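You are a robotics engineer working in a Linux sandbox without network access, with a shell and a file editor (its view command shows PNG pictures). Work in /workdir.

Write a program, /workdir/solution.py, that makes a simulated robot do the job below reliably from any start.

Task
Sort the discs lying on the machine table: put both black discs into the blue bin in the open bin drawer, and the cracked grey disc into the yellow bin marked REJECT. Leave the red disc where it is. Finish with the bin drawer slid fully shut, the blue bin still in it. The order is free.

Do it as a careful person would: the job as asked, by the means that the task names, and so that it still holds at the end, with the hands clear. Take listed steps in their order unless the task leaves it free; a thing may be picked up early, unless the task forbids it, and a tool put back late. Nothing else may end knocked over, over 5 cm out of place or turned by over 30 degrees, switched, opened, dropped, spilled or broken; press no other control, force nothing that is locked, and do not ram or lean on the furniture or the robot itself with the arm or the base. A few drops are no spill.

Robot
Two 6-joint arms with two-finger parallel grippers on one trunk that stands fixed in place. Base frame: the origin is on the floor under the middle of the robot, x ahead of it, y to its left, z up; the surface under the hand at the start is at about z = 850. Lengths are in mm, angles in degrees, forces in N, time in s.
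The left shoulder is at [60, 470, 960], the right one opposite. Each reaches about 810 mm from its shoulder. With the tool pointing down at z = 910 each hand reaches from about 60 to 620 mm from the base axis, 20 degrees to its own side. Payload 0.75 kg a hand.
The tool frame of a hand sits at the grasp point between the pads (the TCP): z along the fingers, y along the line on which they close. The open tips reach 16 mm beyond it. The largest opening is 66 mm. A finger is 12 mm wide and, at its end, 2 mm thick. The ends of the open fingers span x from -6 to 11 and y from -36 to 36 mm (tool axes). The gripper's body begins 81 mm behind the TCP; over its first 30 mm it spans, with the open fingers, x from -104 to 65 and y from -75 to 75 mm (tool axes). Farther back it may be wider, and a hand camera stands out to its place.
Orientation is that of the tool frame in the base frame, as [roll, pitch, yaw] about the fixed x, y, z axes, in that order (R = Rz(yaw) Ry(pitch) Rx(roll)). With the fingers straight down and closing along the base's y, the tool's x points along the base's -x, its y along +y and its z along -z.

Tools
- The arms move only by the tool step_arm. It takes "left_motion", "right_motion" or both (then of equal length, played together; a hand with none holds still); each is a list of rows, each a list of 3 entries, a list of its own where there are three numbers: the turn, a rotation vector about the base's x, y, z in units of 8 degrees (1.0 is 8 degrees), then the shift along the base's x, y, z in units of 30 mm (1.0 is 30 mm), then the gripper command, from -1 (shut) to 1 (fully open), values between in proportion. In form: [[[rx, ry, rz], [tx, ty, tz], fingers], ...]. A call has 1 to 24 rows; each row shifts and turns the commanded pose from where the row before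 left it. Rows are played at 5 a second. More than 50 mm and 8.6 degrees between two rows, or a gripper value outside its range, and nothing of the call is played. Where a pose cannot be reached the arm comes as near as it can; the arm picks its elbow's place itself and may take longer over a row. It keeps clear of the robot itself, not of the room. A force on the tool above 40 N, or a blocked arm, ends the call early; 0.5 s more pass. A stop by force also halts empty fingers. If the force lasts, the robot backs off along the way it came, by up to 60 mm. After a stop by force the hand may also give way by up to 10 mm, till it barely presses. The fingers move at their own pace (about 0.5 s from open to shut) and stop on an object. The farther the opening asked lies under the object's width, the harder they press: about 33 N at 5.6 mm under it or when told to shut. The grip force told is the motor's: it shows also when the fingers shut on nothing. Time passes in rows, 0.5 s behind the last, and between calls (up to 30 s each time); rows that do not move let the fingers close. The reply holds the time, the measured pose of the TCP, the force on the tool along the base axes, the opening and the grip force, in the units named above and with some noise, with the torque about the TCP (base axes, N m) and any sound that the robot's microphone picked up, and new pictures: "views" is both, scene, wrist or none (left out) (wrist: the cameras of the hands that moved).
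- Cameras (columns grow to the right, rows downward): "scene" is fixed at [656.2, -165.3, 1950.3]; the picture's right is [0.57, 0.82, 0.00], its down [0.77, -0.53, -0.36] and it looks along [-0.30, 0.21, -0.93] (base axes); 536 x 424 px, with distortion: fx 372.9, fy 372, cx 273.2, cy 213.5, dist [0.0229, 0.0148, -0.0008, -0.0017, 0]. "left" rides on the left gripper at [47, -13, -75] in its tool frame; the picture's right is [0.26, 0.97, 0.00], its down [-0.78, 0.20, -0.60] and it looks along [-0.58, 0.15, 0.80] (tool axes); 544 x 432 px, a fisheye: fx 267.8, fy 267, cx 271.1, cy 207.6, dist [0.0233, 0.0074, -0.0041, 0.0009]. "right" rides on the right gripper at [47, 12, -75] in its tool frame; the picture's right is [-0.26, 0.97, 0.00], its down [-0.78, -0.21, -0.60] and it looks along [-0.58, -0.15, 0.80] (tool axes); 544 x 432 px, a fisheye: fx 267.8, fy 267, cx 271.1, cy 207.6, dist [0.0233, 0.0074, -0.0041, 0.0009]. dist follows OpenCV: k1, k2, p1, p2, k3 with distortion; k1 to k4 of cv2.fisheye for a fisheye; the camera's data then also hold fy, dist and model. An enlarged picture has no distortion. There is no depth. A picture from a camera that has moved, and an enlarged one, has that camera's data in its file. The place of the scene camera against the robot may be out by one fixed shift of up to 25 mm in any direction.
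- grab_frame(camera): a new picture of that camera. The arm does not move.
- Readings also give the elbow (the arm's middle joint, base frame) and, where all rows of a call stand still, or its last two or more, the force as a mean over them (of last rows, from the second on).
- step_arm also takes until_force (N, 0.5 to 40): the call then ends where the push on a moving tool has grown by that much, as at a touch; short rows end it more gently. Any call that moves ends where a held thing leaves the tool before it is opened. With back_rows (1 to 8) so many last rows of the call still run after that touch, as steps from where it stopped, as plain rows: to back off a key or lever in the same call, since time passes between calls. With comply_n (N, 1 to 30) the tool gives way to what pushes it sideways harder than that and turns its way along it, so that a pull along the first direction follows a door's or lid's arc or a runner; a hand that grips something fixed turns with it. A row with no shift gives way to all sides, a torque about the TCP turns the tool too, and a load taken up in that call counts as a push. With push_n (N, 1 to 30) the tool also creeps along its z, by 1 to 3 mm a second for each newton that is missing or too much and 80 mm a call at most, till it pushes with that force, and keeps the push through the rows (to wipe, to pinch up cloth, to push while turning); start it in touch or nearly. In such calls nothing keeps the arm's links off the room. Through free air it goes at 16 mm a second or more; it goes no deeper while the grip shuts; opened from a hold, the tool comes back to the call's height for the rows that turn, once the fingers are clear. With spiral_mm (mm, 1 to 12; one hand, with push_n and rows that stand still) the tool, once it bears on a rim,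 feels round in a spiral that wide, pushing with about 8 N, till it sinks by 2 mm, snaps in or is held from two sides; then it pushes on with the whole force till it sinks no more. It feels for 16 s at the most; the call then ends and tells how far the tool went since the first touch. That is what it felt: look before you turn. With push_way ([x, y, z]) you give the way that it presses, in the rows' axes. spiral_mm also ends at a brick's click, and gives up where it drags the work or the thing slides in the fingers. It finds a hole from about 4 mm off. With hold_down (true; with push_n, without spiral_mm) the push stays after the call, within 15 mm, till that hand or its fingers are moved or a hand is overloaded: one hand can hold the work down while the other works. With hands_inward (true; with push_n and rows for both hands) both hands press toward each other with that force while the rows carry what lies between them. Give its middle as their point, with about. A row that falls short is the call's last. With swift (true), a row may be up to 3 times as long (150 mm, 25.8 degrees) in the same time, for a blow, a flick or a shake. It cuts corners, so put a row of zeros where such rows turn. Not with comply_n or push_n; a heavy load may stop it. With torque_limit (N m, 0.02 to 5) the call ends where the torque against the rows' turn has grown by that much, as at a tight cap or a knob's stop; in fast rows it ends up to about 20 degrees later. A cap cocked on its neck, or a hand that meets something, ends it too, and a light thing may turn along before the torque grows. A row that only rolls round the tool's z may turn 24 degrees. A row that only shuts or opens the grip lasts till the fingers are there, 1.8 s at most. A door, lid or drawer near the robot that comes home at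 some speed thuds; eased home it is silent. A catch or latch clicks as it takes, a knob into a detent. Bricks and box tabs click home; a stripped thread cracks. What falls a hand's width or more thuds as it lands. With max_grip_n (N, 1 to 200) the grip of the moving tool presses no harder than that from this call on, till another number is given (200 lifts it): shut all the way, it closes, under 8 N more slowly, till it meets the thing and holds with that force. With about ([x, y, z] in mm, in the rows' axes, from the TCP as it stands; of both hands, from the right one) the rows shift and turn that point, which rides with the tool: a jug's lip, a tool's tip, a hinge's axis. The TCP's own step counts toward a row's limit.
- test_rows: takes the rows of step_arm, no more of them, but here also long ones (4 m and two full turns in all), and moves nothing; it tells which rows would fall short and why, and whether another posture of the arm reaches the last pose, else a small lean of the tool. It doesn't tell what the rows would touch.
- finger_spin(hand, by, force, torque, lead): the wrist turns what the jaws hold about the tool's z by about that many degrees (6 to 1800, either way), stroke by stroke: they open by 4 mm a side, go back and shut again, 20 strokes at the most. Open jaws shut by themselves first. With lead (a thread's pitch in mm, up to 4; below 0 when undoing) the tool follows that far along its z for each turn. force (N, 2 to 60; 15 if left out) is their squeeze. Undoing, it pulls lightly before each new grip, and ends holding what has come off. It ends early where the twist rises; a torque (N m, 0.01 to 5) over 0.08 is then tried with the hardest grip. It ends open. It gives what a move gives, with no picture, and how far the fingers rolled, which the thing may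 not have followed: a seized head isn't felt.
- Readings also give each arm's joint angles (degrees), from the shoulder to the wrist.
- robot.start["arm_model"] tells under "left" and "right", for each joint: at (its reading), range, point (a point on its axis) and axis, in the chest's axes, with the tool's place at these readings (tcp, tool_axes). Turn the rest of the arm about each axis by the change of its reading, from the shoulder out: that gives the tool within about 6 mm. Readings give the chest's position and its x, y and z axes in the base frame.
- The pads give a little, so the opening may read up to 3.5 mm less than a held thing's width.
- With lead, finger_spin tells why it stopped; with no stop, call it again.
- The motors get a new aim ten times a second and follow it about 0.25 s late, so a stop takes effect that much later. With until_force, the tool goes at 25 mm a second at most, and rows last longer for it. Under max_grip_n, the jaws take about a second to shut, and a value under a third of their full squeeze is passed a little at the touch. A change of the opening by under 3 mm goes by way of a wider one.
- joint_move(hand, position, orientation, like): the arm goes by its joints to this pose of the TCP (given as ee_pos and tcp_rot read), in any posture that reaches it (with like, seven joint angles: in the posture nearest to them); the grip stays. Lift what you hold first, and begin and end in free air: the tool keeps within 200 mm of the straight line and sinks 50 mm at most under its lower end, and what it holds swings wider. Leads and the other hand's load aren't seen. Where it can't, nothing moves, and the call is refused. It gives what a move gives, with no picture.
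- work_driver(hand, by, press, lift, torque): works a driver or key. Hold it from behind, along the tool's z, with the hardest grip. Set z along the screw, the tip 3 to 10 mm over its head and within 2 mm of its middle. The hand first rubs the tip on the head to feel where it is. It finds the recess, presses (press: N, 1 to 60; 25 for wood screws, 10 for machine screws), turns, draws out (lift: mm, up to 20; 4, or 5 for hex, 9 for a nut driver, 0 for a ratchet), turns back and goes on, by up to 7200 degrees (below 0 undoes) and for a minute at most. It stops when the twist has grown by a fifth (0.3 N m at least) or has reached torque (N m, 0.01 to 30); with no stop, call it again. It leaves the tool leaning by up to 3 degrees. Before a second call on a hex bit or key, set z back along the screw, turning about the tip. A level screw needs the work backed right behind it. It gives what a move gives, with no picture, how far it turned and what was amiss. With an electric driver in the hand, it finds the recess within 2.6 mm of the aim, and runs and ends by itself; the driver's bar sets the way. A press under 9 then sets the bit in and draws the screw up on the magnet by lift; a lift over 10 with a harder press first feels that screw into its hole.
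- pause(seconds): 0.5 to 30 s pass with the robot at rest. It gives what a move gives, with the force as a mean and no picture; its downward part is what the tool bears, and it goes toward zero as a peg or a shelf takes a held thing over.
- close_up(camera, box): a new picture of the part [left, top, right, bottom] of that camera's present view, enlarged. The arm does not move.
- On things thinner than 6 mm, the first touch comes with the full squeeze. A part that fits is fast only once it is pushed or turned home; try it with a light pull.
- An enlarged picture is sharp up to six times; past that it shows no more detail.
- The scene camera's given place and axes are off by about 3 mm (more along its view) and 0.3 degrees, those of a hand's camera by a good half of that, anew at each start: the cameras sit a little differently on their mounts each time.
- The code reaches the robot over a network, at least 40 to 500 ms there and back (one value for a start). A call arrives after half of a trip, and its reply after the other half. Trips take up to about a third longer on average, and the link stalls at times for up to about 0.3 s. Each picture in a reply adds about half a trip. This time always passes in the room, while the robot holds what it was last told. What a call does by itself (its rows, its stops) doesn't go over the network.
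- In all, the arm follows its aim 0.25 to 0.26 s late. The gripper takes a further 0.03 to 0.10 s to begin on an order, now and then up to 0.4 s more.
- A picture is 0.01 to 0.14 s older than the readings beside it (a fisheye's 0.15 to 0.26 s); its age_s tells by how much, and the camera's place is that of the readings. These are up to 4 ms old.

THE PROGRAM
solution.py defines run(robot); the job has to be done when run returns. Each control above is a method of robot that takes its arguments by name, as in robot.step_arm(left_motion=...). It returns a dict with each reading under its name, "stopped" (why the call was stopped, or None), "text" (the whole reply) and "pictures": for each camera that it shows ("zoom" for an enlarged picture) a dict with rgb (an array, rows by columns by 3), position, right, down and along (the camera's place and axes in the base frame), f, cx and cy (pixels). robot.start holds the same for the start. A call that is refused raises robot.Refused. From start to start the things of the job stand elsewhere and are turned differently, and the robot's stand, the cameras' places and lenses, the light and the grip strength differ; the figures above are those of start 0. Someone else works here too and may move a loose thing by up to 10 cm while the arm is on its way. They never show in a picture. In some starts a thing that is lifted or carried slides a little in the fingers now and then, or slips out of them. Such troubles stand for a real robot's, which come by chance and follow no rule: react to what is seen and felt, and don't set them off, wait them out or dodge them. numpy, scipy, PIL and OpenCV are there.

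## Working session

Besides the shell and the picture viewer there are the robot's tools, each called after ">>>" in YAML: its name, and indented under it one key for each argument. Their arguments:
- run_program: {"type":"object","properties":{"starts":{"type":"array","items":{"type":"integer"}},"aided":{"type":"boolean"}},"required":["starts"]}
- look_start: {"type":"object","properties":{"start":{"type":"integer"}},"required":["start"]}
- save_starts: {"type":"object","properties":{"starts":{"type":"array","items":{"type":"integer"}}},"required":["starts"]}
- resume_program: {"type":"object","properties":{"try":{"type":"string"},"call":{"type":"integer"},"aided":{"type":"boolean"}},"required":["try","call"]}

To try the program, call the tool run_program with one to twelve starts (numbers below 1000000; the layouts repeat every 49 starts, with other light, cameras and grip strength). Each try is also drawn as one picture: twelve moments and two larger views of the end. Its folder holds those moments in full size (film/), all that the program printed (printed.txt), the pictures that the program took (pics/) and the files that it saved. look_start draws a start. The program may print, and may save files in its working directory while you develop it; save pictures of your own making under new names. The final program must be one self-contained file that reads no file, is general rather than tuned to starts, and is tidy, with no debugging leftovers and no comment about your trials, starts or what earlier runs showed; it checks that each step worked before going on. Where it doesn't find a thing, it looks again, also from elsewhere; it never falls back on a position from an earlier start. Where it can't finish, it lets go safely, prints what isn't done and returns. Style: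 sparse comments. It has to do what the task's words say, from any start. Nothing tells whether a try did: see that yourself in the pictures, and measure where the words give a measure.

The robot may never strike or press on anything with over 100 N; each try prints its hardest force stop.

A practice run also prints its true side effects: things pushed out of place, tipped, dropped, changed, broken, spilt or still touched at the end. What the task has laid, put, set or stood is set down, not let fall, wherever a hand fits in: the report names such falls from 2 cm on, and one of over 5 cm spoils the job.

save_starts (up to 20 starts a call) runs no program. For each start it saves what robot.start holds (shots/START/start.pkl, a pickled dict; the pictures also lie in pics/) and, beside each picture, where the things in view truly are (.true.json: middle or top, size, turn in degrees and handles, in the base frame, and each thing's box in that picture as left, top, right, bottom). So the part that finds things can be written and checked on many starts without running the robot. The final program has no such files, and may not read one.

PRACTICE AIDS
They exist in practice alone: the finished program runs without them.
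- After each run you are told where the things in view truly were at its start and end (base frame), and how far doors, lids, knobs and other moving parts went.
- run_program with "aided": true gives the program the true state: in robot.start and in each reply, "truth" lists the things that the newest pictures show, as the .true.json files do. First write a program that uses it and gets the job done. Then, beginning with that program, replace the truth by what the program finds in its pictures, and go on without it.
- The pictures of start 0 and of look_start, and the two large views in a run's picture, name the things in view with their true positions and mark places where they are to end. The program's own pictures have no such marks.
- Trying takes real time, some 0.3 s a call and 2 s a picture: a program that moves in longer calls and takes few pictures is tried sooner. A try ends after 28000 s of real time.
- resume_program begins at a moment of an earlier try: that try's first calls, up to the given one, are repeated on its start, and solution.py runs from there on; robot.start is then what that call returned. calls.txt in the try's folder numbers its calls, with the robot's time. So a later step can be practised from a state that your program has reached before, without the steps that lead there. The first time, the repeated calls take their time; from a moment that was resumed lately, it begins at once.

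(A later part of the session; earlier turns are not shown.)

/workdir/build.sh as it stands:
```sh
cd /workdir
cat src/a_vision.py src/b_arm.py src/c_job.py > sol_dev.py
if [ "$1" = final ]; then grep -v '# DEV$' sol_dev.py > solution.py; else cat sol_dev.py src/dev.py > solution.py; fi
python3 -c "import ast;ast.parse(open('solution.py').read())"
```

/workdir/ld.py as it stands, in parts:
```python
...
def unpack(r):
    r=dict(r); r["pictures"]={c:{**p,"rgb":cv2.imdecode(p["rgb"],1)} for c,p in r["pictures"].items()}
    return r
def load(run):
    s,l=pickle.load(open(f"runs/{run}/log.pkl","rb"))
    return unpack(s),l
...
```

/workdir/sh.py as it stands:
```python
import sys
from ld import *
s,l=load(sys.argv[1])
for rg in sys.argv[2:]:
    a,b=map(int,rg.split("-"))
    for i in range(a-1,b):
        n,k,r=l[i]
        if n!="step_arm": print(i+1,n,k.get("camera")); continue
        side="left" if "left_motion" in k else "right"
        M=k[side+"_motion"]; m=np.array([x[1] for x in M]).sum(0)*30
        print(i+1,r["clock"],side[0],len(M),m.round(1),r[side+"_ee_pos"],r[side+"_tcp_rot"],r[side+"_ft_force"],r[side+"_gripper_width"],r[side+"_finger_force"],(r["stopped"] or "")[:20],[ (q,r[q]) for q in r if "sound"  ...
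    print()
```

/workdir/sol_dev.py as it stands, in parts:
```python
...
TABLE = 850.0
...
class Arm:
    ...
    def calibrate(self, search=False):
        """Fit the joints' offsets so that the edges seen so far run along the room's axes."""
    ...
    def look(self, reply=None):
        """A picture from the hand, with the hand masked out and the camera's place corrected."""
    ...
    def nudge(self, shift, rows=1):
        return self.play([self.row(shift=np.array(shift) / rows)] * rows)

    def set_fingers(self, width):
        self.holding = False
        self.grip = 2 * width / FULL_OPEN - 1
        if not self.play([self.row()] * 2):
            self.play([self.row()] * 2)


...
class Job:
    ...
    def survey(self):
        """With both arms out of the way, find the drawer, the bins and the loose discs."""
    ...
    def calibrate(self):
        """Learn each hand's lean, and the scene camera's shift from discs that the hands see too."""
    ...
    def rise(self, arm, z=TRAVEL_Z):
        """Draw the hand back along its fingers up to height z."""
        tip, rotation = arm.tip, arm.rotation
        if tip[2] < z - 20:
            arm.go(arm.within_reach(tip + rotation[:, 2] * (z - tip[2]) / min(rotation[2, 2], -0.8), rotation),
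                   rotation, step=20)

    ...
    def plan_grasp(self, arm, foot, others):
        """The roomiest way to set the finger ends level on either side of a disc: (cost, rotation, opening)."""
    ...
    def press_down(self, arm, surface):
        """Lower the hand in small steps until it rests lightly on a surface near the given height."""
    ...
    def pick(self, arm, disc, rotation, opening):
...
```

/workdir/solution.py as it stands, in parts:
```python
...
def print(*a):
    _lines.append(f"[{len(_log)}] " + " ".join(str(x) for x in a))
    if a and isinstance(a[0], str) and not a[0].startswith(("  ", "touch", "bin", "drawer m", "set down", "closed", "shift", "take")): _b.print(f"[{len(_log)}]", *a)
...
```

```bash
cd /workdir && cat ld.py && python3 sh.py 009_start1 44-52 76-86 2>&1 | cut -c1-220; python3 sh.py 009_start30 90-104 130-135 | cut -c1-220; ls runs/009_start1/film; cat runs/009_start1/printed.txt
```

```text
import pickle, cv2, numpy as np
def unpack(r):
    r=dict(r); r["pictures"]={c:{**p,"rgb":cv2.imdecode(p["rgb"],1)} for c,p in r["pictures"].items()}
    return r
def load(run):
    s,l=pickle.load(open(f"runs/{run}/log.pkl","rb"))
    return unpack(s),l
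def views(run, want=None, upto=None):
    """yield (call number, arm, view) for hand pictures, replaying the calibration"""
    import sol_dev as S
    s,l=load(run)
    class R: start=s
    arms={k:S.Arm(R,k) for k in ("left","right")}
    for a in arms.values(): a.look(s)
    for i,(n,k,r) in enumerate(l[:upto]):
        if n=="step_arm":
            for a in arms.values(): a.read(r)
        if n=="grab_frame" and k["camera"] in arms:
            a=arms[k["camera"]]; a.holding=35<a.width<42
            if want is None or i+1 in want or len(a.edges)<4:
                v=a.look(unpack(r))
                if want is None or i+1 in want: yield i+1,a,v
44 87.0 l 1 [0. 0. 4.] [347.4, 243.9, 865.9] [-180.0, -1.1, 159.0] [2.1, -0.1, 21.6] 65.8 0.1  []
45 88.3 l 2 [0. 0. 0.] [347.4, 243.9, 865.9] [-180.0, -1.1, 159.0] [1.7, 0.0, 21.0] 65.8 0.0  []
46 grab_frame left
47 91.3 l 2 [0. 0. 0.] [347.8, 243.7, 866.0] [-180.0, -0.8, 159.1] [2.5, -0.9, 21.5] 39.2 32.7  []
48 93.0 l 4 [ 0.  0. 30.] [341.8, 248.4, 874.1] [179.2, -3.4, 159.2] [-0.5, 1.2, -10.9] 39.2 32.7  []
49 97.4 l 6 [ -2.2   2.9 113. ] [342.3, 247.2, 986.0] [178.9, -4.9, 159.1] [-0.7, 0.0, -8.8] 39.0 33.2  []
50 98.5 l 14 [316.5 161.6   8.5] [345.0, 246.1, 990.4] [179.3, -4.3, 158.8] [7.4, -4.9, 3.8] 0.1 25.6 stopped in row 1 (le []
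51 103.8 l 22 [-160.   440.2  115.6] [187.7, 686.0, 1099.0] [-179.4, -2.6, -117.6] [1.0, 1.0, -8.8] 0.1 25.4  []
52 grab_frame scene

76 grab_frame left
77 150.5 l 2 [0. 0. 0.] [347.0, 247.5, 866.0] [180.0, -0.4, 159.6] [2.5, -0.3, 19.8] 38.8 33.0  []
78 152.2 l 4 [ 0.  0. 30.] [340.8, 252.1, 873.4] [179.3, -3.1, 159.7] [-0.8, 1.2, -10.8] 38.8 32.4  []
79 156.1 l 6 [ -3.8   1.7 114.1] [342.1, 250.3, 987.3] [179.0, -4.9, 159.6] [-0.7, -0.5, -9.3] 38.8 33.0  []
80 159.8 l 14 [318.  157.4   8.5] [656.3, 403.7, 1004.8] [159.2, 4.4, 91.8] [-28.0, 2.2, -7.5] 38.7 33.2  []
81 161.1 l 2 [0. 0. 0.] [657.3, 404.0, 1005.2] [159.0, 4.3, 91.5] [-26.9, 2.1, -7.7] 38.7 33.1  []
82 grab_frame left
83 167.7 l 3 [ 17.6   1.  -16.2] [674.7, 405.8, 987.2] [157.9, 4.1, 91.7] [-30.3, 3.4, -6.6] 38.7 32.7  []
84 168.8 l 3 [ 10.3  -2.  -21.1] [675.9, 406.0, 987.5] [157.5, 4.1, 91.7] [-5.4, 0.8, -1.5] 0.2 26.3 stopped in row 1 (le [('heard', 'thud')]
85 174.5 l 24 [-423.7  297.7  101.6] [256.6, 707.4, 1095.8] [178.8, 1.5, -139.7] [9.6, 11.6, 7.1] 0.2 25.9  []
86 176.2 l 4 [-67.2 -17.4  16.9] [189.4, 688.1, 1115.6] [179.1, -1.9, -118.2] [6.7, 11.1, 6.7] 0.2 26.4  []

90 grab_frame left
91 142.9 l 2 [0. 0. 0.] [315.5, 224.7, 866.0] [179.1, 0.3, 154.0] [-1.1, -1.4, -4.5] 51.9 0.1 stopped in row 1 (le []
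92 144.1 l 2 [0. 0. 0.] [318.5, 228.7, 865.8] [178.4, 0.4, 153.9] [3.7, -4.5, 1.5] 38.8 32.8  []
93 145.5 l 4 [ 0.  0. 30.] [315.9, 231.7, 885.5] [177.9, -1.1, 154.0] [0.8, -0.6, -10.2] 38.8 32.9  []
94 149.7 l 6 [  1.5   5.6 105. ] [320.1, 233.4, 989.7] [176.8, -2.8, 154.5] [0.9, -1.7, -8.4] 38.8 33.0  []
95 153.3 l 15 [345.6 120.2  10.7] [664.0, 352.7, 1007.6] [155.0, 5.0, 91.1] [-23.8, 3.9, -5.9] 38.8 33.1  []
96 154.3 l 2 [0. 0. 0.] [665.0, 352.5, 1007.9] [154.8, 5.1, 91.1] [-26.2, 4.6, -6.1] 38.8 32.7  []
97 grab_frame left
98 161.1 l 3 [  7.7  -4.7 -23.9] [674.3, 349.8, 989.4] [154.1, 4.7, 91.0] [2.9, -0.2, 6.5] 38.8 32.9  []
99 162.3 l 3 [  9.5  -4.4 -27.7] [683.2, 346.0, 959.5] [154.5, 4.6, 91.0] [-8.4, 2.8, 2.8] 38.8 33.1  []
100 163.5 l 3 [ 10.8  -2.8 -18.3] [692.1, 342.9, 936.8] [155.0, 4.5, 91.0] [-26.7, 5.7, -2.5] 38.8 33.0  []
101 164.9 l 4 [  9.9  -1.4 -11.6] [702.8, 341.5, 924.7] [153.9, 4.7, 91.3] [-28.4, 6.7, -2.9] 38.8 33.4  []
102 166.1 l 3 [  5.4  -1.3 -12. ] [708.5, 340.1, 913.8] [154.0, 4.7, 91.3] [-29.1, 5.5, -3.6] 15.6 0.0  []
103 166.9 l 5 [-40.4  13.1  80.9] [708.3, 339.9, 913.7] [154.1, 4.8, 91.3] [-10.1, 1.5, -2.4] 0.3 23.5 stopped in row 1 (le []
104 168.5 l 5 [-42.8   9.2  85.5] [670.1, 347.6, 985.6] [154.9, 4.6, 91.3] [29.5, -6.3, 3.0] 0.3 24.0  []

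130 grab_frame left
131 208.1 l 2 [0. 0. 0.] [415.5, -22.6, 866.4] [179.0, 15.1, 158.3] [-3.5, 4.5, 9.2] 38.7 32.7  []
132 209.5 l 4 [-6.6  3.  29.1] [410.2, -16.8, 867.1] [177.7, 13.4, 158.2] [16.6, -25.8, -2.3] 38.7 32.7  []
133 213.8 l 7 [-27.6  13.9 124.4] [384.0, -5.9, 1014.3] [175.4, 13.0, 158.7] [-10.0, 17.3, -5.4] 38.7 32.8  []
134 217.1 l 17 [281.5 356.1  11.1] [605.3, 207.8, 996.3] [163.4, 10.8, 111.2] [-17.0, 9.1, -8.2] 0.0 25.7 stopped in row 14 (l []
135 222.5 l 24 [-266.8  469.    79.8] [343.6, 678.0, 1080.4] [175.5, 3.7, -152.9] [13.2, 8.2, 4.0] 0.0 26.1  []

00_0s.png
01_33s.png
02_74s.png
03_98s.png
04_129s.png
05_161s.png
06_210s.png
07_266s.png
08_322s.png
09_379s.png
10_500s.png
11_601s.png
[50] STOP stopped in row 1 (left hand): the held thing left the tool; the commanded pose is now the measured one
[50] Looking again: the disc slipped out of the fingers
[84] STOP stopped in row 1 (left hand): the held thing left the tool; the commanded pose is now the measured one
[84] Looking again: the disc slipped out of the fingers
[289] STOP stopped in row 1 (left hand): the force on the tool passed its limit at 40 N (the readings are from after the stop); the commanded pose is now the mea
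[299] Not done: 1 black disc(s) not in the blue bin
```

View /workdir/runs/009_start1/film.png

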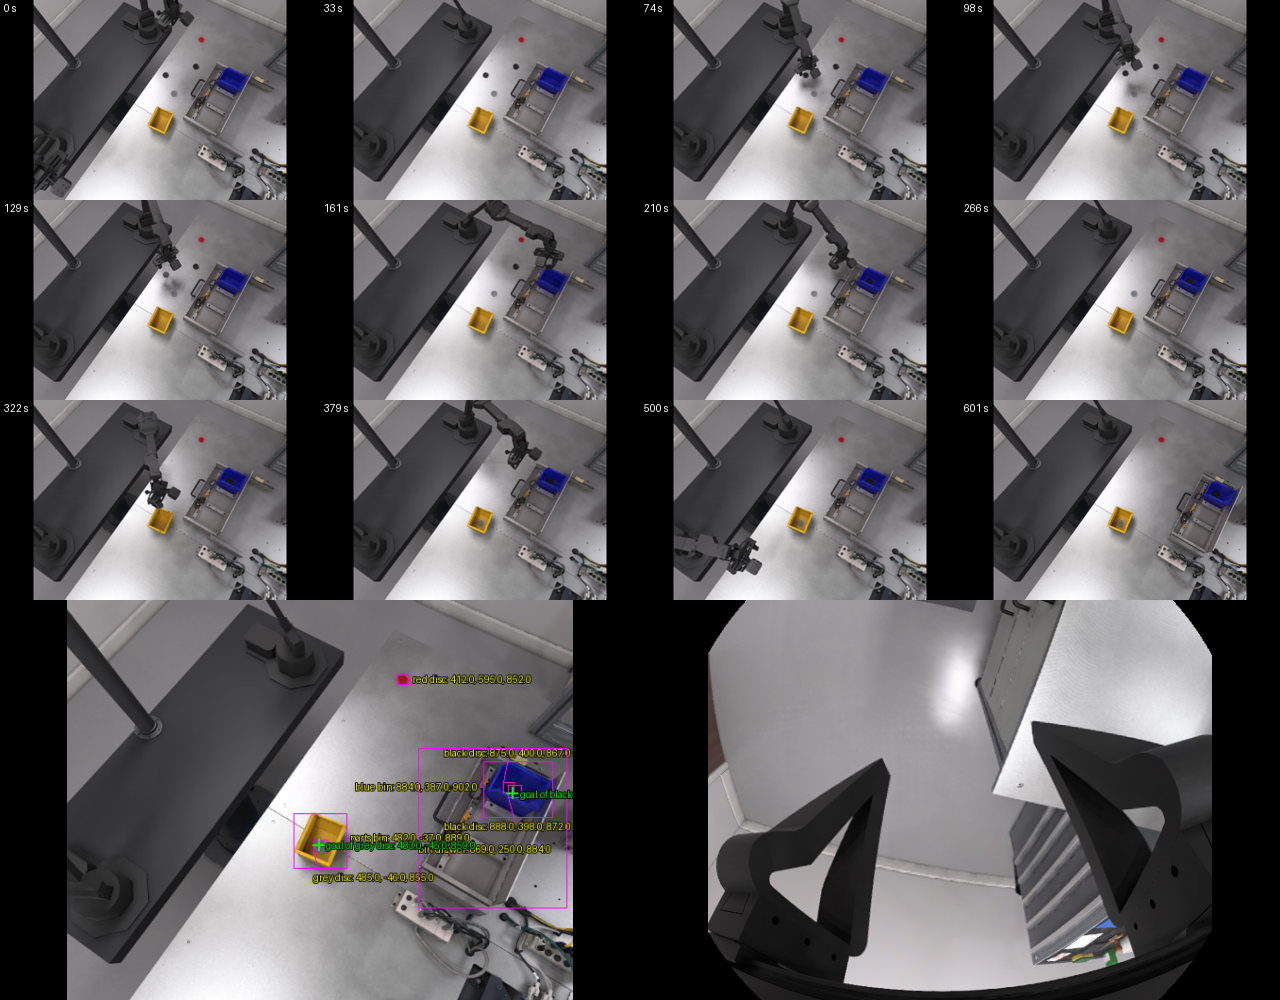

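```bash
cd /workdir && cp -r src src_v9 && cat > exp1.py <<'EOF'


def run(robot):
    import pickle
    print(sorted(robot.start.keys()))
    if "arm_model" not in robot.start:
        print("no arm model"); return
    job = Job(robot)
    for arm in job.arms:
        arm.look()
    job.calibrate()
    job.survey()
    disc = min((d for d in job.discs if d.kind == "black"), key=lambda d: d.top[0])
    others = [d for d in job.discs if d is not disc]
    _, rotation, opening = job.plan_grasp(job.left, disc.foot, others)
    job.pick(job.left, disc, rotation, opening)
    job.left.nudge([10, 0, -15], 3)
    job.press_down(job.left, TABLE + 5)
    job.left.set_fingers(56)
    job.rise(job.left)
EOF
cat sol_dev.py exp1.py > solution.py
```

```text
(no output)
```

>>> resume_program:
  try: "009_start1"
  call: 50

```text
start 1: the program ran to its end; ended at 211 s after 68 calls; force stops 1, the hardest at 40 N; side effects: stock black was dropped, not set down; black disc was let fall 11 cm into its place; picture: runs/010_start1/film.png
truly, at the start (base frame, mm): black disc middle [348.0, 237.0, 852.0], turned -102.0 degrees; blue bin middle [713.0, 387.0, 902.0], turned -90.0 degrees; black disc middle [481.0, 392.0, 852.0], turned 125.0 degrees; grey disc middle [458.0, 156.0, 852.0], turned 169.0 degrees; parts bin middle [485.0, -38.0, 889.0], turned -173.0 degrees; bin drawer middle [699.0, 250.0, 884.0], slid to 170.0 (shut 0.0, open 170.0); red disc middle [412.0, 595.0, 852.0], turned -90.0 degrees
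truly, at the end (base frame, mm): black disc middle [354.0, 247.0, 852.0], turned -100.0 degrees; blue bin middle [713.0, 387.0, 902.0], turned -90.0 degrees; black disc middle [481.0, 392.0, 852.0], turned 125.0 degrees; grey disc middle [458.0, 156.0, 852.0], turned 169.0 degrees; parts bin middle [485.0, -38.0, 889.0], turned -173.0 degrees; bin drawer middle [699.0, 250.0, 884.0], slid to 170.0 (shut 0.0, open 170.0); red disc middle [412.0, 595.0, 852.0], turned -90.0 degrees
truly, parts that move: bin drawer slides from 0 (shut) to 170 (open) mm: 170 at the start, 170 to 170 on the way, 170 at the end; top machine drawer slides from 0 (shut) to 360 (open) mm: 0 at the start, 0 to 0 on the way, 0 at the end; second cupboard door turns from 0 (shut) to 110 (open) degrees: 0 at the start, 0 to 0 on the way, 0 at the end
['arm_model', 'chest axes', 'chest position', 'clock', 'heard', "left joints allow a turn about the tool's z of", 'left_ee_pos', 'left_elbow', 'left_finger_force', 'left_ft_force', 'left_gripper_width', 'left_joint angles', 'left_moment', 'left_tcp_rot', 'pictures', 'right_ee_pos', 'right_elbow', 'right_finger_force', 'right_ft_force', 'right_gripper_width', 'right_joint angles', 'right_moment', 'right_tcp_rot', 'stopped', 'stopped in row 1 (left hand)', 'text']
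  survey [541. 255. 886.] {'blue': Bin(foot=array([703.24841171, 390.93904905, 862.        ]), yaw=np.float64(-0.0029015832217953452), match=np.float64(0.9809897014055314)), 'yellow': Bin(foot=array([477.58682699, -32.17764243, 850.        ]), yaw=np.float64(-1.4535402273307199), match=np.float64(0.9868776702415206))} [Disc(kind='red', top=array([405., 596., 855.]), score=np.float64(0.9406444430351257)), Disc(kind='black', top=array([334., 250., 855.]), score=np.float64(0.9247915744781494)), Disc(kind='black', top=array([474., 394., 855.]), score=np.float64(0.8686259984970093)), Disc(kind='grey', top=array([451., 161., 855.]), score=np.float64(0.8426644802093506))]
shift 5 [ 2.50155854  1.0187331  -2.12145146] [array([-0. , -0.2,  0.5, -0.8,  2.3]), array([-0.5, -0. , -1.5, -1.3,  2.3])]
  survey [544. 255. 886.] {'blue': Bin(foot=array([705.51270995, 390.56819437, 862.        ]), yaw=np.float64(-0.006977928280061274), match=np.float64(0.9812101807832865)), 'yellow': Bin(foot=array([480.42515487, -31.62890815, 850.        ]), yaw=np.float64(-1.4544991982812014), match=np.float64(0.9875250806944081))} [Disc(kind='red', top=array([408., 596., 855.]), score=np.float64(0.939134418964386)), Disc(kind='black', top=array([337., 250., 855.]), score=np.float64(0.9327244758605957)), Disc(kind='black', top=array([477., 394., 855.]), score=np.float64(0.8718199729919434)), Disc(kind='grey', top=array([453., 161., 855.]), score=np.float64(0.8417767286300659))]
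  spot [Disc(kind='black', top=array([339.78540337, 251.82151038, 852.21870249]), score=np.float64(0.8046154920871591))]
  spot [Disc(kind='black', top=array([339.90515233, 252.10044014, 853.33504761]), score=np.float64(0.8296679665088227))]
  spot [Disc(kind='black', top=array([339.73991215, 252.04215701, 855.04361426]), score=np.float64(0.8053680265669754))]
touch miss [-0.4 -0.  -0.2] tilt [-0.  -0.3 -0.4] foot [339.7 252.  850. ] lag [ 0.4 -1.  -8.4]
closed 38.7
```

```bash
cd /workdir && bash build.sh && cat > t9.py <<'EOF'
from ld import *
tiles=[]
for run in ["009_start1","009_start30","009_start3","009_start7","009_start17"]:
    s,l=load(run)
    for i,(n,k,r) in enumerate(l):
        if n=="step_arm": last=r
        if n=="grab_frame" and k["camera"]=="left" and 35<last["left_gripper_width"]<42:
            im=unpack(r)["pictures"]["left"]["rgb"][130:310,190:400]
            im=cv2.resize((255*(im/255.)**0.6).astype(np.uint8),None,fx=1.5,fy=1.5,interpolation=cv2.INTER_CUBIC)
            cv2.putText(im,f"{run[4:]} {i+1} w{last['left_gripper_width']}",(3,15),0,0.5,(255,0,0),1)
            tiles.append(im)
while len(tiles)%4: tiles.append(tiles[0]*0)
M=np.vstack([np.hstack(tiles[i:i+4]) for i in range(0,len(tiles),4)])
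cv2.imwrite("v/a.png",M[...,::-1])
EOF
python3 t9.py
```

```text
(no output)
```

View /workdir/v/a.png

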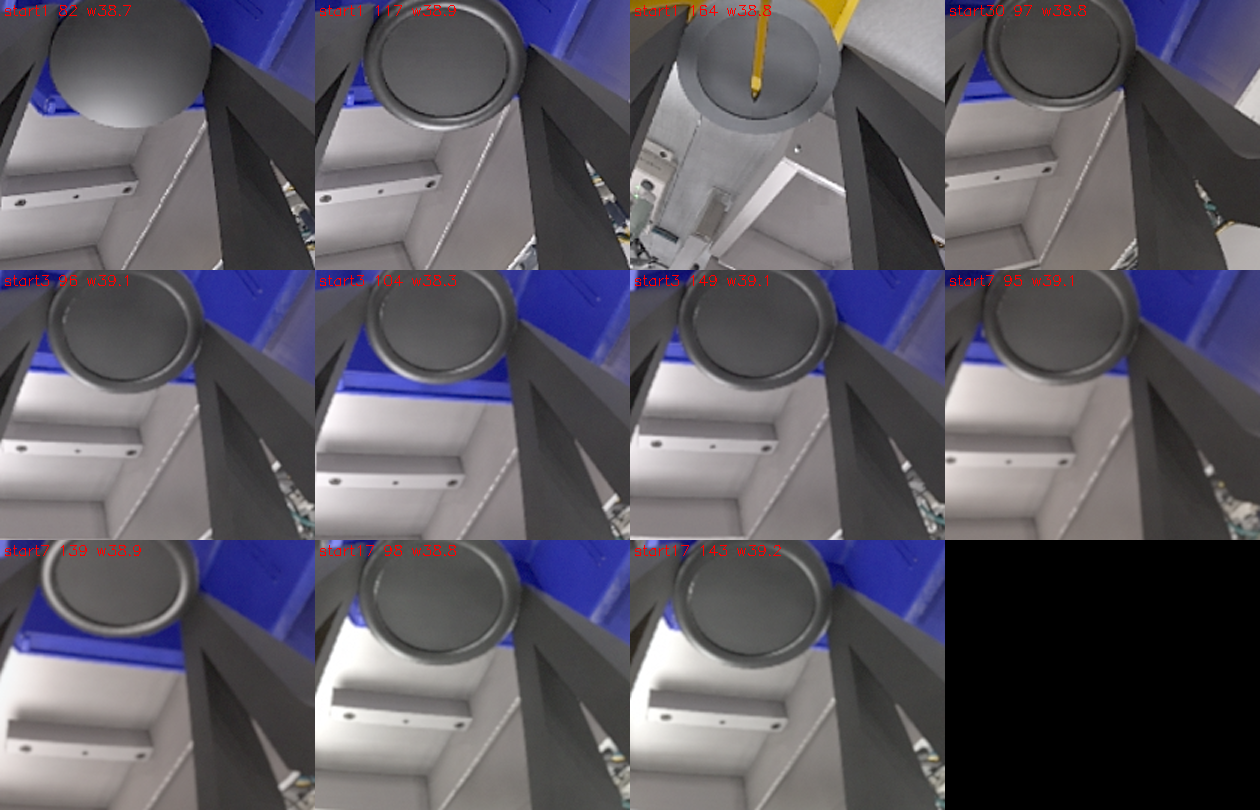

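```bash
cd /workdir && cat t4.py; cat lst.py; python3 lst.py | head -40
```

```text
from ld import *
import sol_dev as S, time
np.set_printoptions(precision=1,suppress=True)
s,l=load("006_start0")
class R: start=s
arm=S.Arm(R,"left"); arm.look(s)
job=S.Job(R); job.handle=np.array([500,200,886.])
for hx,hy,rev in [(500,200,0),(550,150,0),(550,250,0),(550,200,0),(550,150,1),(500,150,1),(550,250,1),(500,250,0)]:
  for pile in (0,5):
    job.handle=np.array([hx,hy,886.]); b=S.Bin(np.array([hx+163-9*rev,hy+137-9*rev,862.]),np.pi*rev); job.bins={"blue":b}
    t=time.time(); p=job.plan_set_down(job.left,b,pile)
    print(hx,hy,rev,pile,None if p is None else (round(p[0],1),(p[1]-b.foot)@S.spin(b.yaw),round(np.degrees(np.arccos(-p[2][2,2]))),p[2][:,2]*10,p[2][:,1]*10),round(time.time()-t,2))
import json,pickle,glob,os
for i in sorted(int(x) for x in os.listdir('shots')):
    s=pickle.load(open(f'shots/{i}/start.pkl','rb'))
    t=json.load(open(f'shots/{i}/pics/000_scene.true.json'))['things']
    print(i,'L',s['left_ee_pos'],'R',s['right_ee_pos'],'cam',s['pictures']['scene']['position'],s['pictures']['scene']['along'], s['chest position'])
    print('    ',' | '.join(f"{x['name']} {[int(v) for v in x['centre']]} {x.get('yaw','')}"+(f" h{x['handles']} {x['axis']} {x['now']}" if 'handles' in x else '') for x in sorted(t,key=lambda x:x['name'])))
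0 L [321.4, 267.9, 1128.2] R [300.3, -470.3, 1158.6] cam [ 656.2 -165.3 1950.3] [-0.3004  0.2064 -0.9312] [-0.1, 0.1, 960.0]
     bin drawer [649, 200, 884]  h[[500.0, 200.0, 886.0]] [-1.0, 0.0, 0.0] 170.0 | black disc [495, 53, 852] 77.0 | black disc [328, 158, 852] -112.0 | blue bin [663, 337, 902] -90.0 | grey disc [319, 54, 852] -84.0 | parts bin [353, -143, 889] -5.0 | red disc [362, 450, 852] -90.0
1 L [312.4, 324.9, 1173.1] R [300.8, -469.9, 1158.2] cam [ 628.9 -261.8 1966.6] [-0.1809  0.2925 -0.939 ] [0.0, -0.2, 960.0]
     bin drawer [699, 250, 884]  h[[550.0, 250.0, 886.0]] [-1.0, 0.0, 0.0] 170.0 | black disc [348, 237, 852] -102.0 | black disc [481, 392, 852] 125.0 | blue bin [713, 387, 902] -90.0 | grey disc [458, 156, 852] 169.0 | parts bin [485, -38, 889] -173.0 | red disc [412, 595, 852] -90.0
2 L [309.9, 173.0, 1127.9] R [280.6, -74.4, 1127.1] cam [ 485.7   40.6 1914.5] [-0.1067  0.0051 -0.9943] [-0.1, 0.0, 960.2]
     bin drawer [649, 150, 884]  h[[500.0, 150.0, 886.0]] [-1.0, 0.0, 0.0] 170.0 | black disc [440, -7, 852] -177.0 | black disc [468, 282, 852] -167.0 | blue bin [663, 287, 902] -90.0 | grey disc [302, -3, 852] -78.0 | parts bin [366, -202, 889] -65.0 | red disc [362, 434, 852] -90.0
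3 L [278.7, 218.6, 1128.5] R [300.3, -469.7, 1158.7] cam [ 676.4   22.4 1951.1] [-0.2503 -0.0425 -0.9672] [-0.1, 0.2, 960.0]
     bin drawer [649, 200, 884]  h[[500.0, 200.0, 886.0]] [-1.0, 0.0, 0.0] 170.0 | black disc [331, 83, 852] 40.0 | black disc [450, 260, 852] 70.0 | blue bin [663, 337, 902] -90.0 | grey disc [337, -57, 852] -82.0 | parts bin [486, -314, 889] -14.0 | red disc [397, 400, 852] -90.0
4 L [322.9, 266.5, 1128.6] R [300.5, -469.8, 1158.4] cam [ 677.7 -108.1 1949.2] [-0.3175  0.1282 -0.9396] [-0.0, -0.0, 960.0]
     bin drawer [649, 200, 884]  h[[500.0, 200.0, 886.0]] [-1.0, 0.0, 0.0] 170.0 | black disc [343, 84, 852] 114.0 | black disc [360, 237, 852] -162.0 | blue bin [663, 337, 902] -90.0 | grey disc [440, 16, 852] 7.0 | parts bin [368, -166, 889] 123.0 | red disc [362, 450, 852] -90.0
5 L [309.1, 174.4, 1127.7] R [286.0, -50.6, 1125.7] cam [ 628.8    8.3 1938.6] [-0.2544 -0.0452 -0.966 ] [0.1, 0.2, 960.0]
     bin drawer [649, 150, 884]  h[[500.0, 150.0, 886.0]] [-1.0, 0.0, 0.0] 170.0 | black disc [289, 12, 852] 24.0 | black disc [354, 262, 852] -161.0 | blue bin [663, 287, 902] -90.0 | grey disc [311, -107, 852] -99.0 | parts bin [363, -355, 889] -116.0 | red disc [249, 350, 852] -90.0
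6 L [266.3, 115.4, 1127.8] R [270.4, -105.4, 1126.7] cam [ 287.5   38.  1978.5] [ 0.1986 -0.0724 -0.9774] [0.1, 0.0, 960.0]
     bin drawer [649, 200, 884]  h[[500.0, 200.0, 886.0]] [-1.0, 0.0, 0.0] 170.0 | black disc [449, -53, 852] -12.0 | black disc [466, 15, 852] -158.0 | blue bin [663, 337, 902] -90.0 | grey disc [359, -406, 852] 108.0 | parts bin [494, -430, 889] 89.0 | red disc [362, 217, 852] -90.0
7 L [295.1, 197.0, 1128.3] R [300.6, -470.9, 1157.9] cam [  37.5 -173.7 1933. ] [ 0.405   0.0823 -0.9106] [0.1, -0.1, 960.1]
     bin drawer [649, 200, 884]  h[[500.0, 200.0, 886.0]] [-1.0, 0.0, 0.0] 170.0 | black disc [447, 9, 852] 62.0 | black disc [266, 325, 852] -109.0 | blue bin [663, 337, 902] -90.0 | grey disc [273, 4, 852] -127.0 | parts bin [374, -272, 889] -50.0 | red disc [315, 400, 852] -90.0
8 L [267.5, 112.7, 1126.9] R [262.8, -123.2, 1156.7] cam [ 448.4 -500.6 2305.4] [-0.0312  0.3099 -0.9502] [0.1, 0.1, 960.1]
     bin drawer [649, 200, 884]  h[[500.0, 200.0, 886.0]] [-1.0, 0.0, 0.0] 170.0 | black disc [415, -60, 852] -76.0 | black disc [478, -28, 852] 95.0 | blue bin [664, 337, 902] -90.0 | grey disc [315, -353, 852] 22.0 | parts bin [427, -469, 889] 13.0 | red disc [362, 231, 852] -90.0
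9 L [355.2, 313.2, 1128.0] R [300.5, -470.3, 1158.4] cam [ 496.6 -345.9 1928.5] [-0.1029  0.3941 -0.9133] [0.0, -0.1, 960.1]
     bin drawer [649, 200, 884]  h[[500.0, 200.0, 886.0]] [-1.0, 0.0, 0.0] 170.0 | black disc [466, 48, 852] 162.0 | black disc [335, 254, 852] 107.0 | blue bin [663, 337, 902] -90.0 | grey disc [377, 4, 852] 18.0 | parts bin [404, -173, 889] 42.0 | red disc [319, 400, 852] -90.0
10 L [291.9, 201.8, 1127.8] R [300.2, -469.8, 1158.4] cam [ 589.9   19.3 1983.8] [-0.1544 -0.0577 -0.9863] [-0.0, 0.1, 960.2]
     bin drawer [649, 200, 884]  h[[500.0, 200.0, 886.0]] [-1.0, 0.0, 0.0] 170.0 | black disc [441, 176, 852] -165.0 | black disc [458, 335, 852] 52.0 | blue bin [663, 337, 902] -90.0 | grey disc [259, -54, 852] 56.0 | parts bin [425, -130, 889] 110.0 | red disc [362, 466, 852] -90.0
11 L [275.2, 91.8, 1126.7] R [315.1, -162.8, 1127.6] cam [ 379.3 -113.5 1986.8] [ 0.0803  0.0843 -0.9932] [0.0, 0.0, 959.9]
     bin drawer [649, 200, 884]  h[[500.0, 200.0, 886.0]] [-1.0, 0.0, 0.0] 170.0 | black disc [476, -166, 852] -104.0 | black disc [271, 21, 852] 138.0 | blue bin [663, 337, 902] -90.0 | grey disc [349, -259, 852] -15.0 | parts bin [447, -405, 889] 179.0 | red disc [362, 267, 852] -90.0
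12 L [259.4, 129.9, 1127.7] R [280.1, -76.9, 1126.8] cam [ 690.2 -126.4 1959.1] [-0.1905  0.1458 -0.9708] [0.0, -0.1, 959.9]
     bin drawer [699, 250, 884]  h[[550.0, 250.0, 886.0]] [-1.0, 0.0, 0.0] 170.0 | black disc [515, -121, 852] 27.0 | black disc [376, 243, 852] -81.0 | blue bin [713, 387, 902] -90.0 | grey disc [397, -134, 852] 165.0 | parts bin [486, -354, 889] -29.0 | red disc [412, 318, 852] -90.0
13 L [286.8, 207.9, 1127.7] R [278.2, -83.2, 1126.3] cam [ 567.3  164.6 1879.2] [-0.1518 -0.0794 -0.9852] [-0.1, 0.0, 959.8]
     bin drawer [649, 200, 884]  h[[500.0, 200.0, 886.0]] [-1.0, 0.0, 0.0] 170.0 | black disc [314, -12, 852] -117.0 | black disc [470, 157, 852] 39.0 | blue bin [664, 337, 902] -90.0 | grey disc [359, -121, 852] 133.0 | parts bin [483, -70, 889] -95.0 | red disc [312, 400, 852] -90.0
14 L [296.7, 295.2, 1173.1] R [286.1, -51.5, 1126.2] cam [ 633.7  119.2 1898.7] [-0.2326 -0.0856 -0.9688] [0.0, -0.0, 960.0]
     bin drawer [649, 200, 884]  h[[500.0, 200.0, 886.0]] [-1.0, 0.0, 0.0] 170.0 | black disc [349, 103, 852] -6.0 | black disc [261, 324, 852] 83.0 | blue bin [664, 337, 902] -90.0 | grey disc [459, 66, 852] -90.0 | parts bin [444, -229, 889] 21.0 | red disc [362, 502, 852] -90.0
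15 L [295.8, 195.1, 1127.8] R [284.3, -59.5, 1126.7] cam [ 504.8   24.7 2289.4] [-0.0802  0.0457 -0.9957] [0.0, -0.0, 960.1]
     bin drawer [699, 200, 884]  h[[550.0, 200.0, 886.0]] [-1.0, 0.0, 0.0] 170.0 | black disc [436, 154, 852] 98.0 | black disc [447, 218, 852] 152.0 | blue bin [714, 337, 902] -90.0 | grey disc [303, 38, 852] -163.0 | parts bin [415, -195, 889] 92.0 | red disc [338, 400, 852] -90.0
16 L [265.9, 116.7, 1153.7] R [259.0, -128.7, 1127.7] cam [ 415.2  140.6 1960.7] [-0.0094 -0.1148 -0.9933] [-0.1, -0.1, 959.9]
     bin drawer [649, 200, 884]  h[[500.0, 200.0, 886.0]] [-1.0, 0.0, 0.0] 170.0 | black disc [414, -94, 852] 62.0 | black disc [330, -100, 852] -24.0 | blue bin [663, 337, 902] -90.0 | grey disc [291, -343, 852] 159.0 | parts bin [456, -293, 889] -171.0 | red disc [362, 226, 852] -90.0
17 L [320.2, 270.3, 1128.5] R [281.8, -71.6, 1127.0] cam [ 505.  -79. 1981.] [-0.0785  0.1821 -0.9801] [0.1, 0.0, 960.1]
     bin drawer [649, 200, 884]  h[[500.0, 200.0, 886.0]] [-1.0, 0.0, 0.0] 170.0 | black disc [349, 170, 852] -128.0 | black disc [447, 256, 852] -72.0 | blue bin [664, 337, 902] -90.0 | grey disc [275, -111, 852] 8.0 | parts bin [407, -340, 889] 152.0 | red disc [313, 400, 852] -90.0
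18 L [264.5, 120.0, 1127.7] R [265.4, -117.8, 1127.3] cam [ 560.4   39.7 1996.6] [-0.1222 -0.0733 -0.9898] [-0.1, -0.0, 959.9]
     bin drawer [649, 200, 884]  h[[500.0, 200.0, 886.0]] [-1.0, 0.0, 0.0] 170.0 | black disc [391, -169, 852] -96.0 | black disc [389, -17, 852] 142.0 | blue bin [664, 337, 902] -90.0 | grey disc [335, -249, 852] -142.0 | parts bin [437, -453, 889] -166.0 | red disc [362, 201, 852] -90.0
19 L [272.9, 226.9, 1163.0] R [281.9, -68.2, 1126.4] cam [ 633.  -261.9 1876.2] [-0.2316  0.2761 -0.9328] [0.2, 0.1, 960.2]
     bin drawer [649, 200, 884]  h[[500.0, 200.0, 886.0]] [-1.0, 0.0, 0.0] 170.0 | black disc [471, 114, 852] 169.0 | black disc [413, 199, 852] -37.0 | blue bin [664, 337, 902] -90.0 | grey disc [387, 20, 852] 80.0 | parts bin [411, -260, 889] -162.0 | red disc [423, 400, 852] -90.0
```

```bash
cd /workdir && cat > t10.py <<'EOF'
# lag at the end of untrimmed moves, by replaying the aims
import glob
from ld import *
from scipy.spatial.transform import Rotation as Ro
rows=[]
for run in sorted(glob.glob("runs/009_*")):
    s,l=load(run[5:])
    aim={k:np.array(s[k+"_ee_pos"]) for k in("left","right")}
    for i,(n,k,r) in enumerate(l):
        if n!="step_arm": continue
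        side="left" if "left_motion" in k else "right"
        m=np.array([x[1] for x in k[side+"_motion"]]).sum(0)*30
        aim[side]=aim[side]+m
        p=np.array(r[side+"_ee_pos"])
        if r["stopped"] or any("out of reach" in q for q in r) or np.linalg.norm(aim[side]-p)>60: aim[side]=p; continue
        if np.linalg.norm(m)>40: rows.append((m,aim[side]-p,p,35<r[side+"_gripper_width"]<42))
def show(name,sel):
    L=np.array([r[1] for r in rows if sel(r)])
    if len(L): print(name,len(L),"\n",np.percentile(L,[0,5,50,95,100],axis=0).round(1).T)
show("up",lambda r:r[0][2]>60 and np.hypot(*r[0][:2])<70)
show("down",lambda r:r[0][2]<-35 and np.hypot(*r[0][:2])<40)
show("across held",lambda r:abs(r[0][2])<30 and np.hypot(*r[0][:2])>100 and r[3])
show("across out",lambda r:abs(r[0][2])<30 and r[0][0]>100 and r[2][0]>600)
show("across any",lambda r:abs(r[0][2])<40 and np.hypot(*r[0][:2])>100)
EOF
python3 t10.py
```

```text
up 63 
 [[ -5.2  -3.6   0.1   3.3   4.2]
 [ -3.1  -2.2   0.3   2.7   3.5]
 [-13.7   4.4  19.6  30.2  33.2]]
down 58 
 [[ -3.4  -0.9   1.7   5.9   6.8]
 [ -6.3  -3.9  -0.6   3.9   4.3]
 [-17.6 -16.   -3.6   6.2  15.9]]
across held 30 
 [[-2.4 -1.5  0.9  4.9  5.9]
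 [-4.  -3.7 -0.5  3.3  4.9]
 [-5.3 -3.2  5.8 19.5 26.8]]
across out 19 
 [[-2.4 -1.6  2.   4.8  5.9]
 [-2.3 -2.2  0.1  3.3  3.4]
 [-5.1  0.6  5.1 20.2 26.8]]
across any 111 
 [[ -7.7  -4.3  -0.2   4.5   5.9]
 [ -7.4  -4.9   0.1   4.9   6.7]
 [-16.7  -8.7   1.9  16.3  26.8]]
```

```bash
cd /workdir && grep -h STOP runs/00[89]*/dev.txt | cut -c1-110 | sed 's/\[[0-9]*\] //' | sort | uniq -c; for f in runs/00[89]*/dev.txt; do echo $f $(grep survey $f | sed 's/.*} //' | sed -E 's/\(\[[^]]*\] ([0-9.]+)\)/\1/g' | tr -d ' ' | uniq | tr '\n' ' ' | cut -c1-330); done; grep -h covered runs/00[89]*/dev.txt | awk '{printf "%s ", $3}'
```

```text
     10 STOP stopped in row 1 (left hand): the force on the tool passed its limit at 40 N (the readings are from
      1 STOP stopped in row 1 (left hand): the force on the tool passed its limit at 40 N (the readings are from 
      1 STOP stopped in row 1 (left hand): the force on the tool passed its limit at 45 N (the readings are from 
      1 STOP stopped in row 1 (left hand): the force on the tool passed its limit at 47 N (the readings are from 
      1 STOP stopped in row 1 (left hand): the held thing left the tool; the commanded pose is now the measured 
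      2 STOP stopped in row 1 (left hand): the held thing left the tool; the commanded pose is now the measured o
      1 STOP stopped in row 1 (right hand): the force on the tool passed its limit at 40 N (the readings are from
      1 STOP stopped in row 14 (left hand): the held thing left the tool; the commanded pose is now the measured
runs/008_start0/dev.txt [black0.92,red0.92,black0.91,grey0.84] [red0.93,black0.92,black0.91,grey0.84] [red0.93,black0.92,black0.91] [red0.93,black0.91] [red0.93]
runs/008_start11/dev.txt [red0.93,black0.92,black0.90,grey0.84] [red0.94,black0.93,black0.90,grey0.83] [red0.94,black0.93,black0.90,black0.87] [red0.94,black0.89,black0.87] [red0.94,black0.92,black0.87] [red0.94,black0.91,black0.87] [red0.94,black0.87]
runs/008_start12/dev.txt [red0.94,black0.94,black0.88,grey0.86] [black0.94,red0.94,black0.91,grey0.86] [black0.94,red0.94,black0.91,black0.89] [red0.94,black0.91,black0.89] [red0.94,black0.92,black0.89] [red0.94,black0.89]
runs/008_start2/dev.txt [red0.93,black0.90,black0.89,grey0.88] [red0.93,black0.90,black0.88,grey0.85] [red0.92,black0.90,black0.88] [red0.93,black0.90] [red0.93]
runs/008_start22/dev.txt [red0.93,black0.85,black0.84,grey0.73] [red0.93,black0.89,black0.83,grey0.77] [red0.94,black0.88,black0.83] [red0.93,black0.83] [red0.94,black0.92] [red0.93]
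runs/008_start33/dev.txt [red0.93,black0.93,black0.91,grey0.74] [red0.94,black0.93,black0.90,grey0.72] [red0.94,black0.93,black0.90] [red0.94,black0.90] [red0.94]
runs/009_start1/dev.txt [red0.94,black0.92,black0.87,grey0.84] [red0.94,black0.93,black0.88,grey0.85] [red0.94,black0.88,grey0.85,black0.85] [red0.94,black0.87,grey0.86] [red0.94,grey0.85] [red0.94]
runs/009_start17/dev.txt [red0.94,black0.91,black0.88,grey0.80] [red0.93,black0.91,black0.88,grey0.82] [red0.93,black0.91,black0.88] [red0.94,black0.91] [red0.93] [red0.94]
runs/009_start22/dev.txt [red0.93,black0.85,black0.84,grey0.73] [red0.94,black0.89,black0.82,grey0.77] [red0.94,black0.89,black0.81] [red0.94,black0.81] [red0.94,black0.92] [red0.94]
runs/009_start26/dev.txt [red0.94,black0.93,black0.89,grey0.81] [red0.94,black0.93,black0.88,grey0.82] [red0.95,black0.93,black0.88] [red0.94,black0.93] [red0.94]
runs/009_start3/dev.txt [red0.93,black0.92,black0.91,grey0.76] [red0.94,black0.92,black0.92,grey0.75] [red0.93,black0.92,black0.92,black0.89] [red0.94,black0.92,black0.89] [red0.93,black0.89]
runs/009_start30/dev.txt [red0.96,black0.95,black0.91,grey0.75] [red0.96,black0.94,black0.89,grey0.74] [red0.95,black0.94,black0.89] [red0.96,black0.89] [red0.96,black0.67] [red0.95,black0.68] [red0.95,black0.92,black0.67] [red0.95]
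runs/009_start33/dev.txt [red0.93,black0.93,black0.91,grey0.74] [red0.94,black0.93,black0.89,grey0.71] [red0.94,black0.93,black0.89] [red0.94,black0.90] [red0.94]
runs/009_start6/dev.txt [red0.95,black0.88,black0.87,grey0.84] [red0.95,black0.89,black0.87,grey0.84] [red0.95,black0.89,black0.87] [red0.95,black0.89] [red0.95]
runs/009_start7/dev.txt [red0.94,black0.87,black0.83,grey0.62] [red0.94,black0.87,black0.85,grey0.58] [red0.94,black0.87,black0.85] [red0.94,black0.87] [red0.94]
runs/009_start8/dev.txt [red0.94,black0.88,black0.86,grey0.79] [red0.93,black0.87,black0.87,grey0.80] [red0.93,black0.87,black0.87] [red0.93,black0.87] [red0.93]
1354 1178 1460 1661 1228 1529 1264 1134 1317 1337 1281 1337 1315 1390 1890 1449 1480 1897 1716 1389 1240 1267 1743 1305 1193 1519 1184 1203 1350 1290 1192 1319 1251 1581 1357 1869 1261 1183 1535 1303 1186 1419 1253 1238 1427 
```

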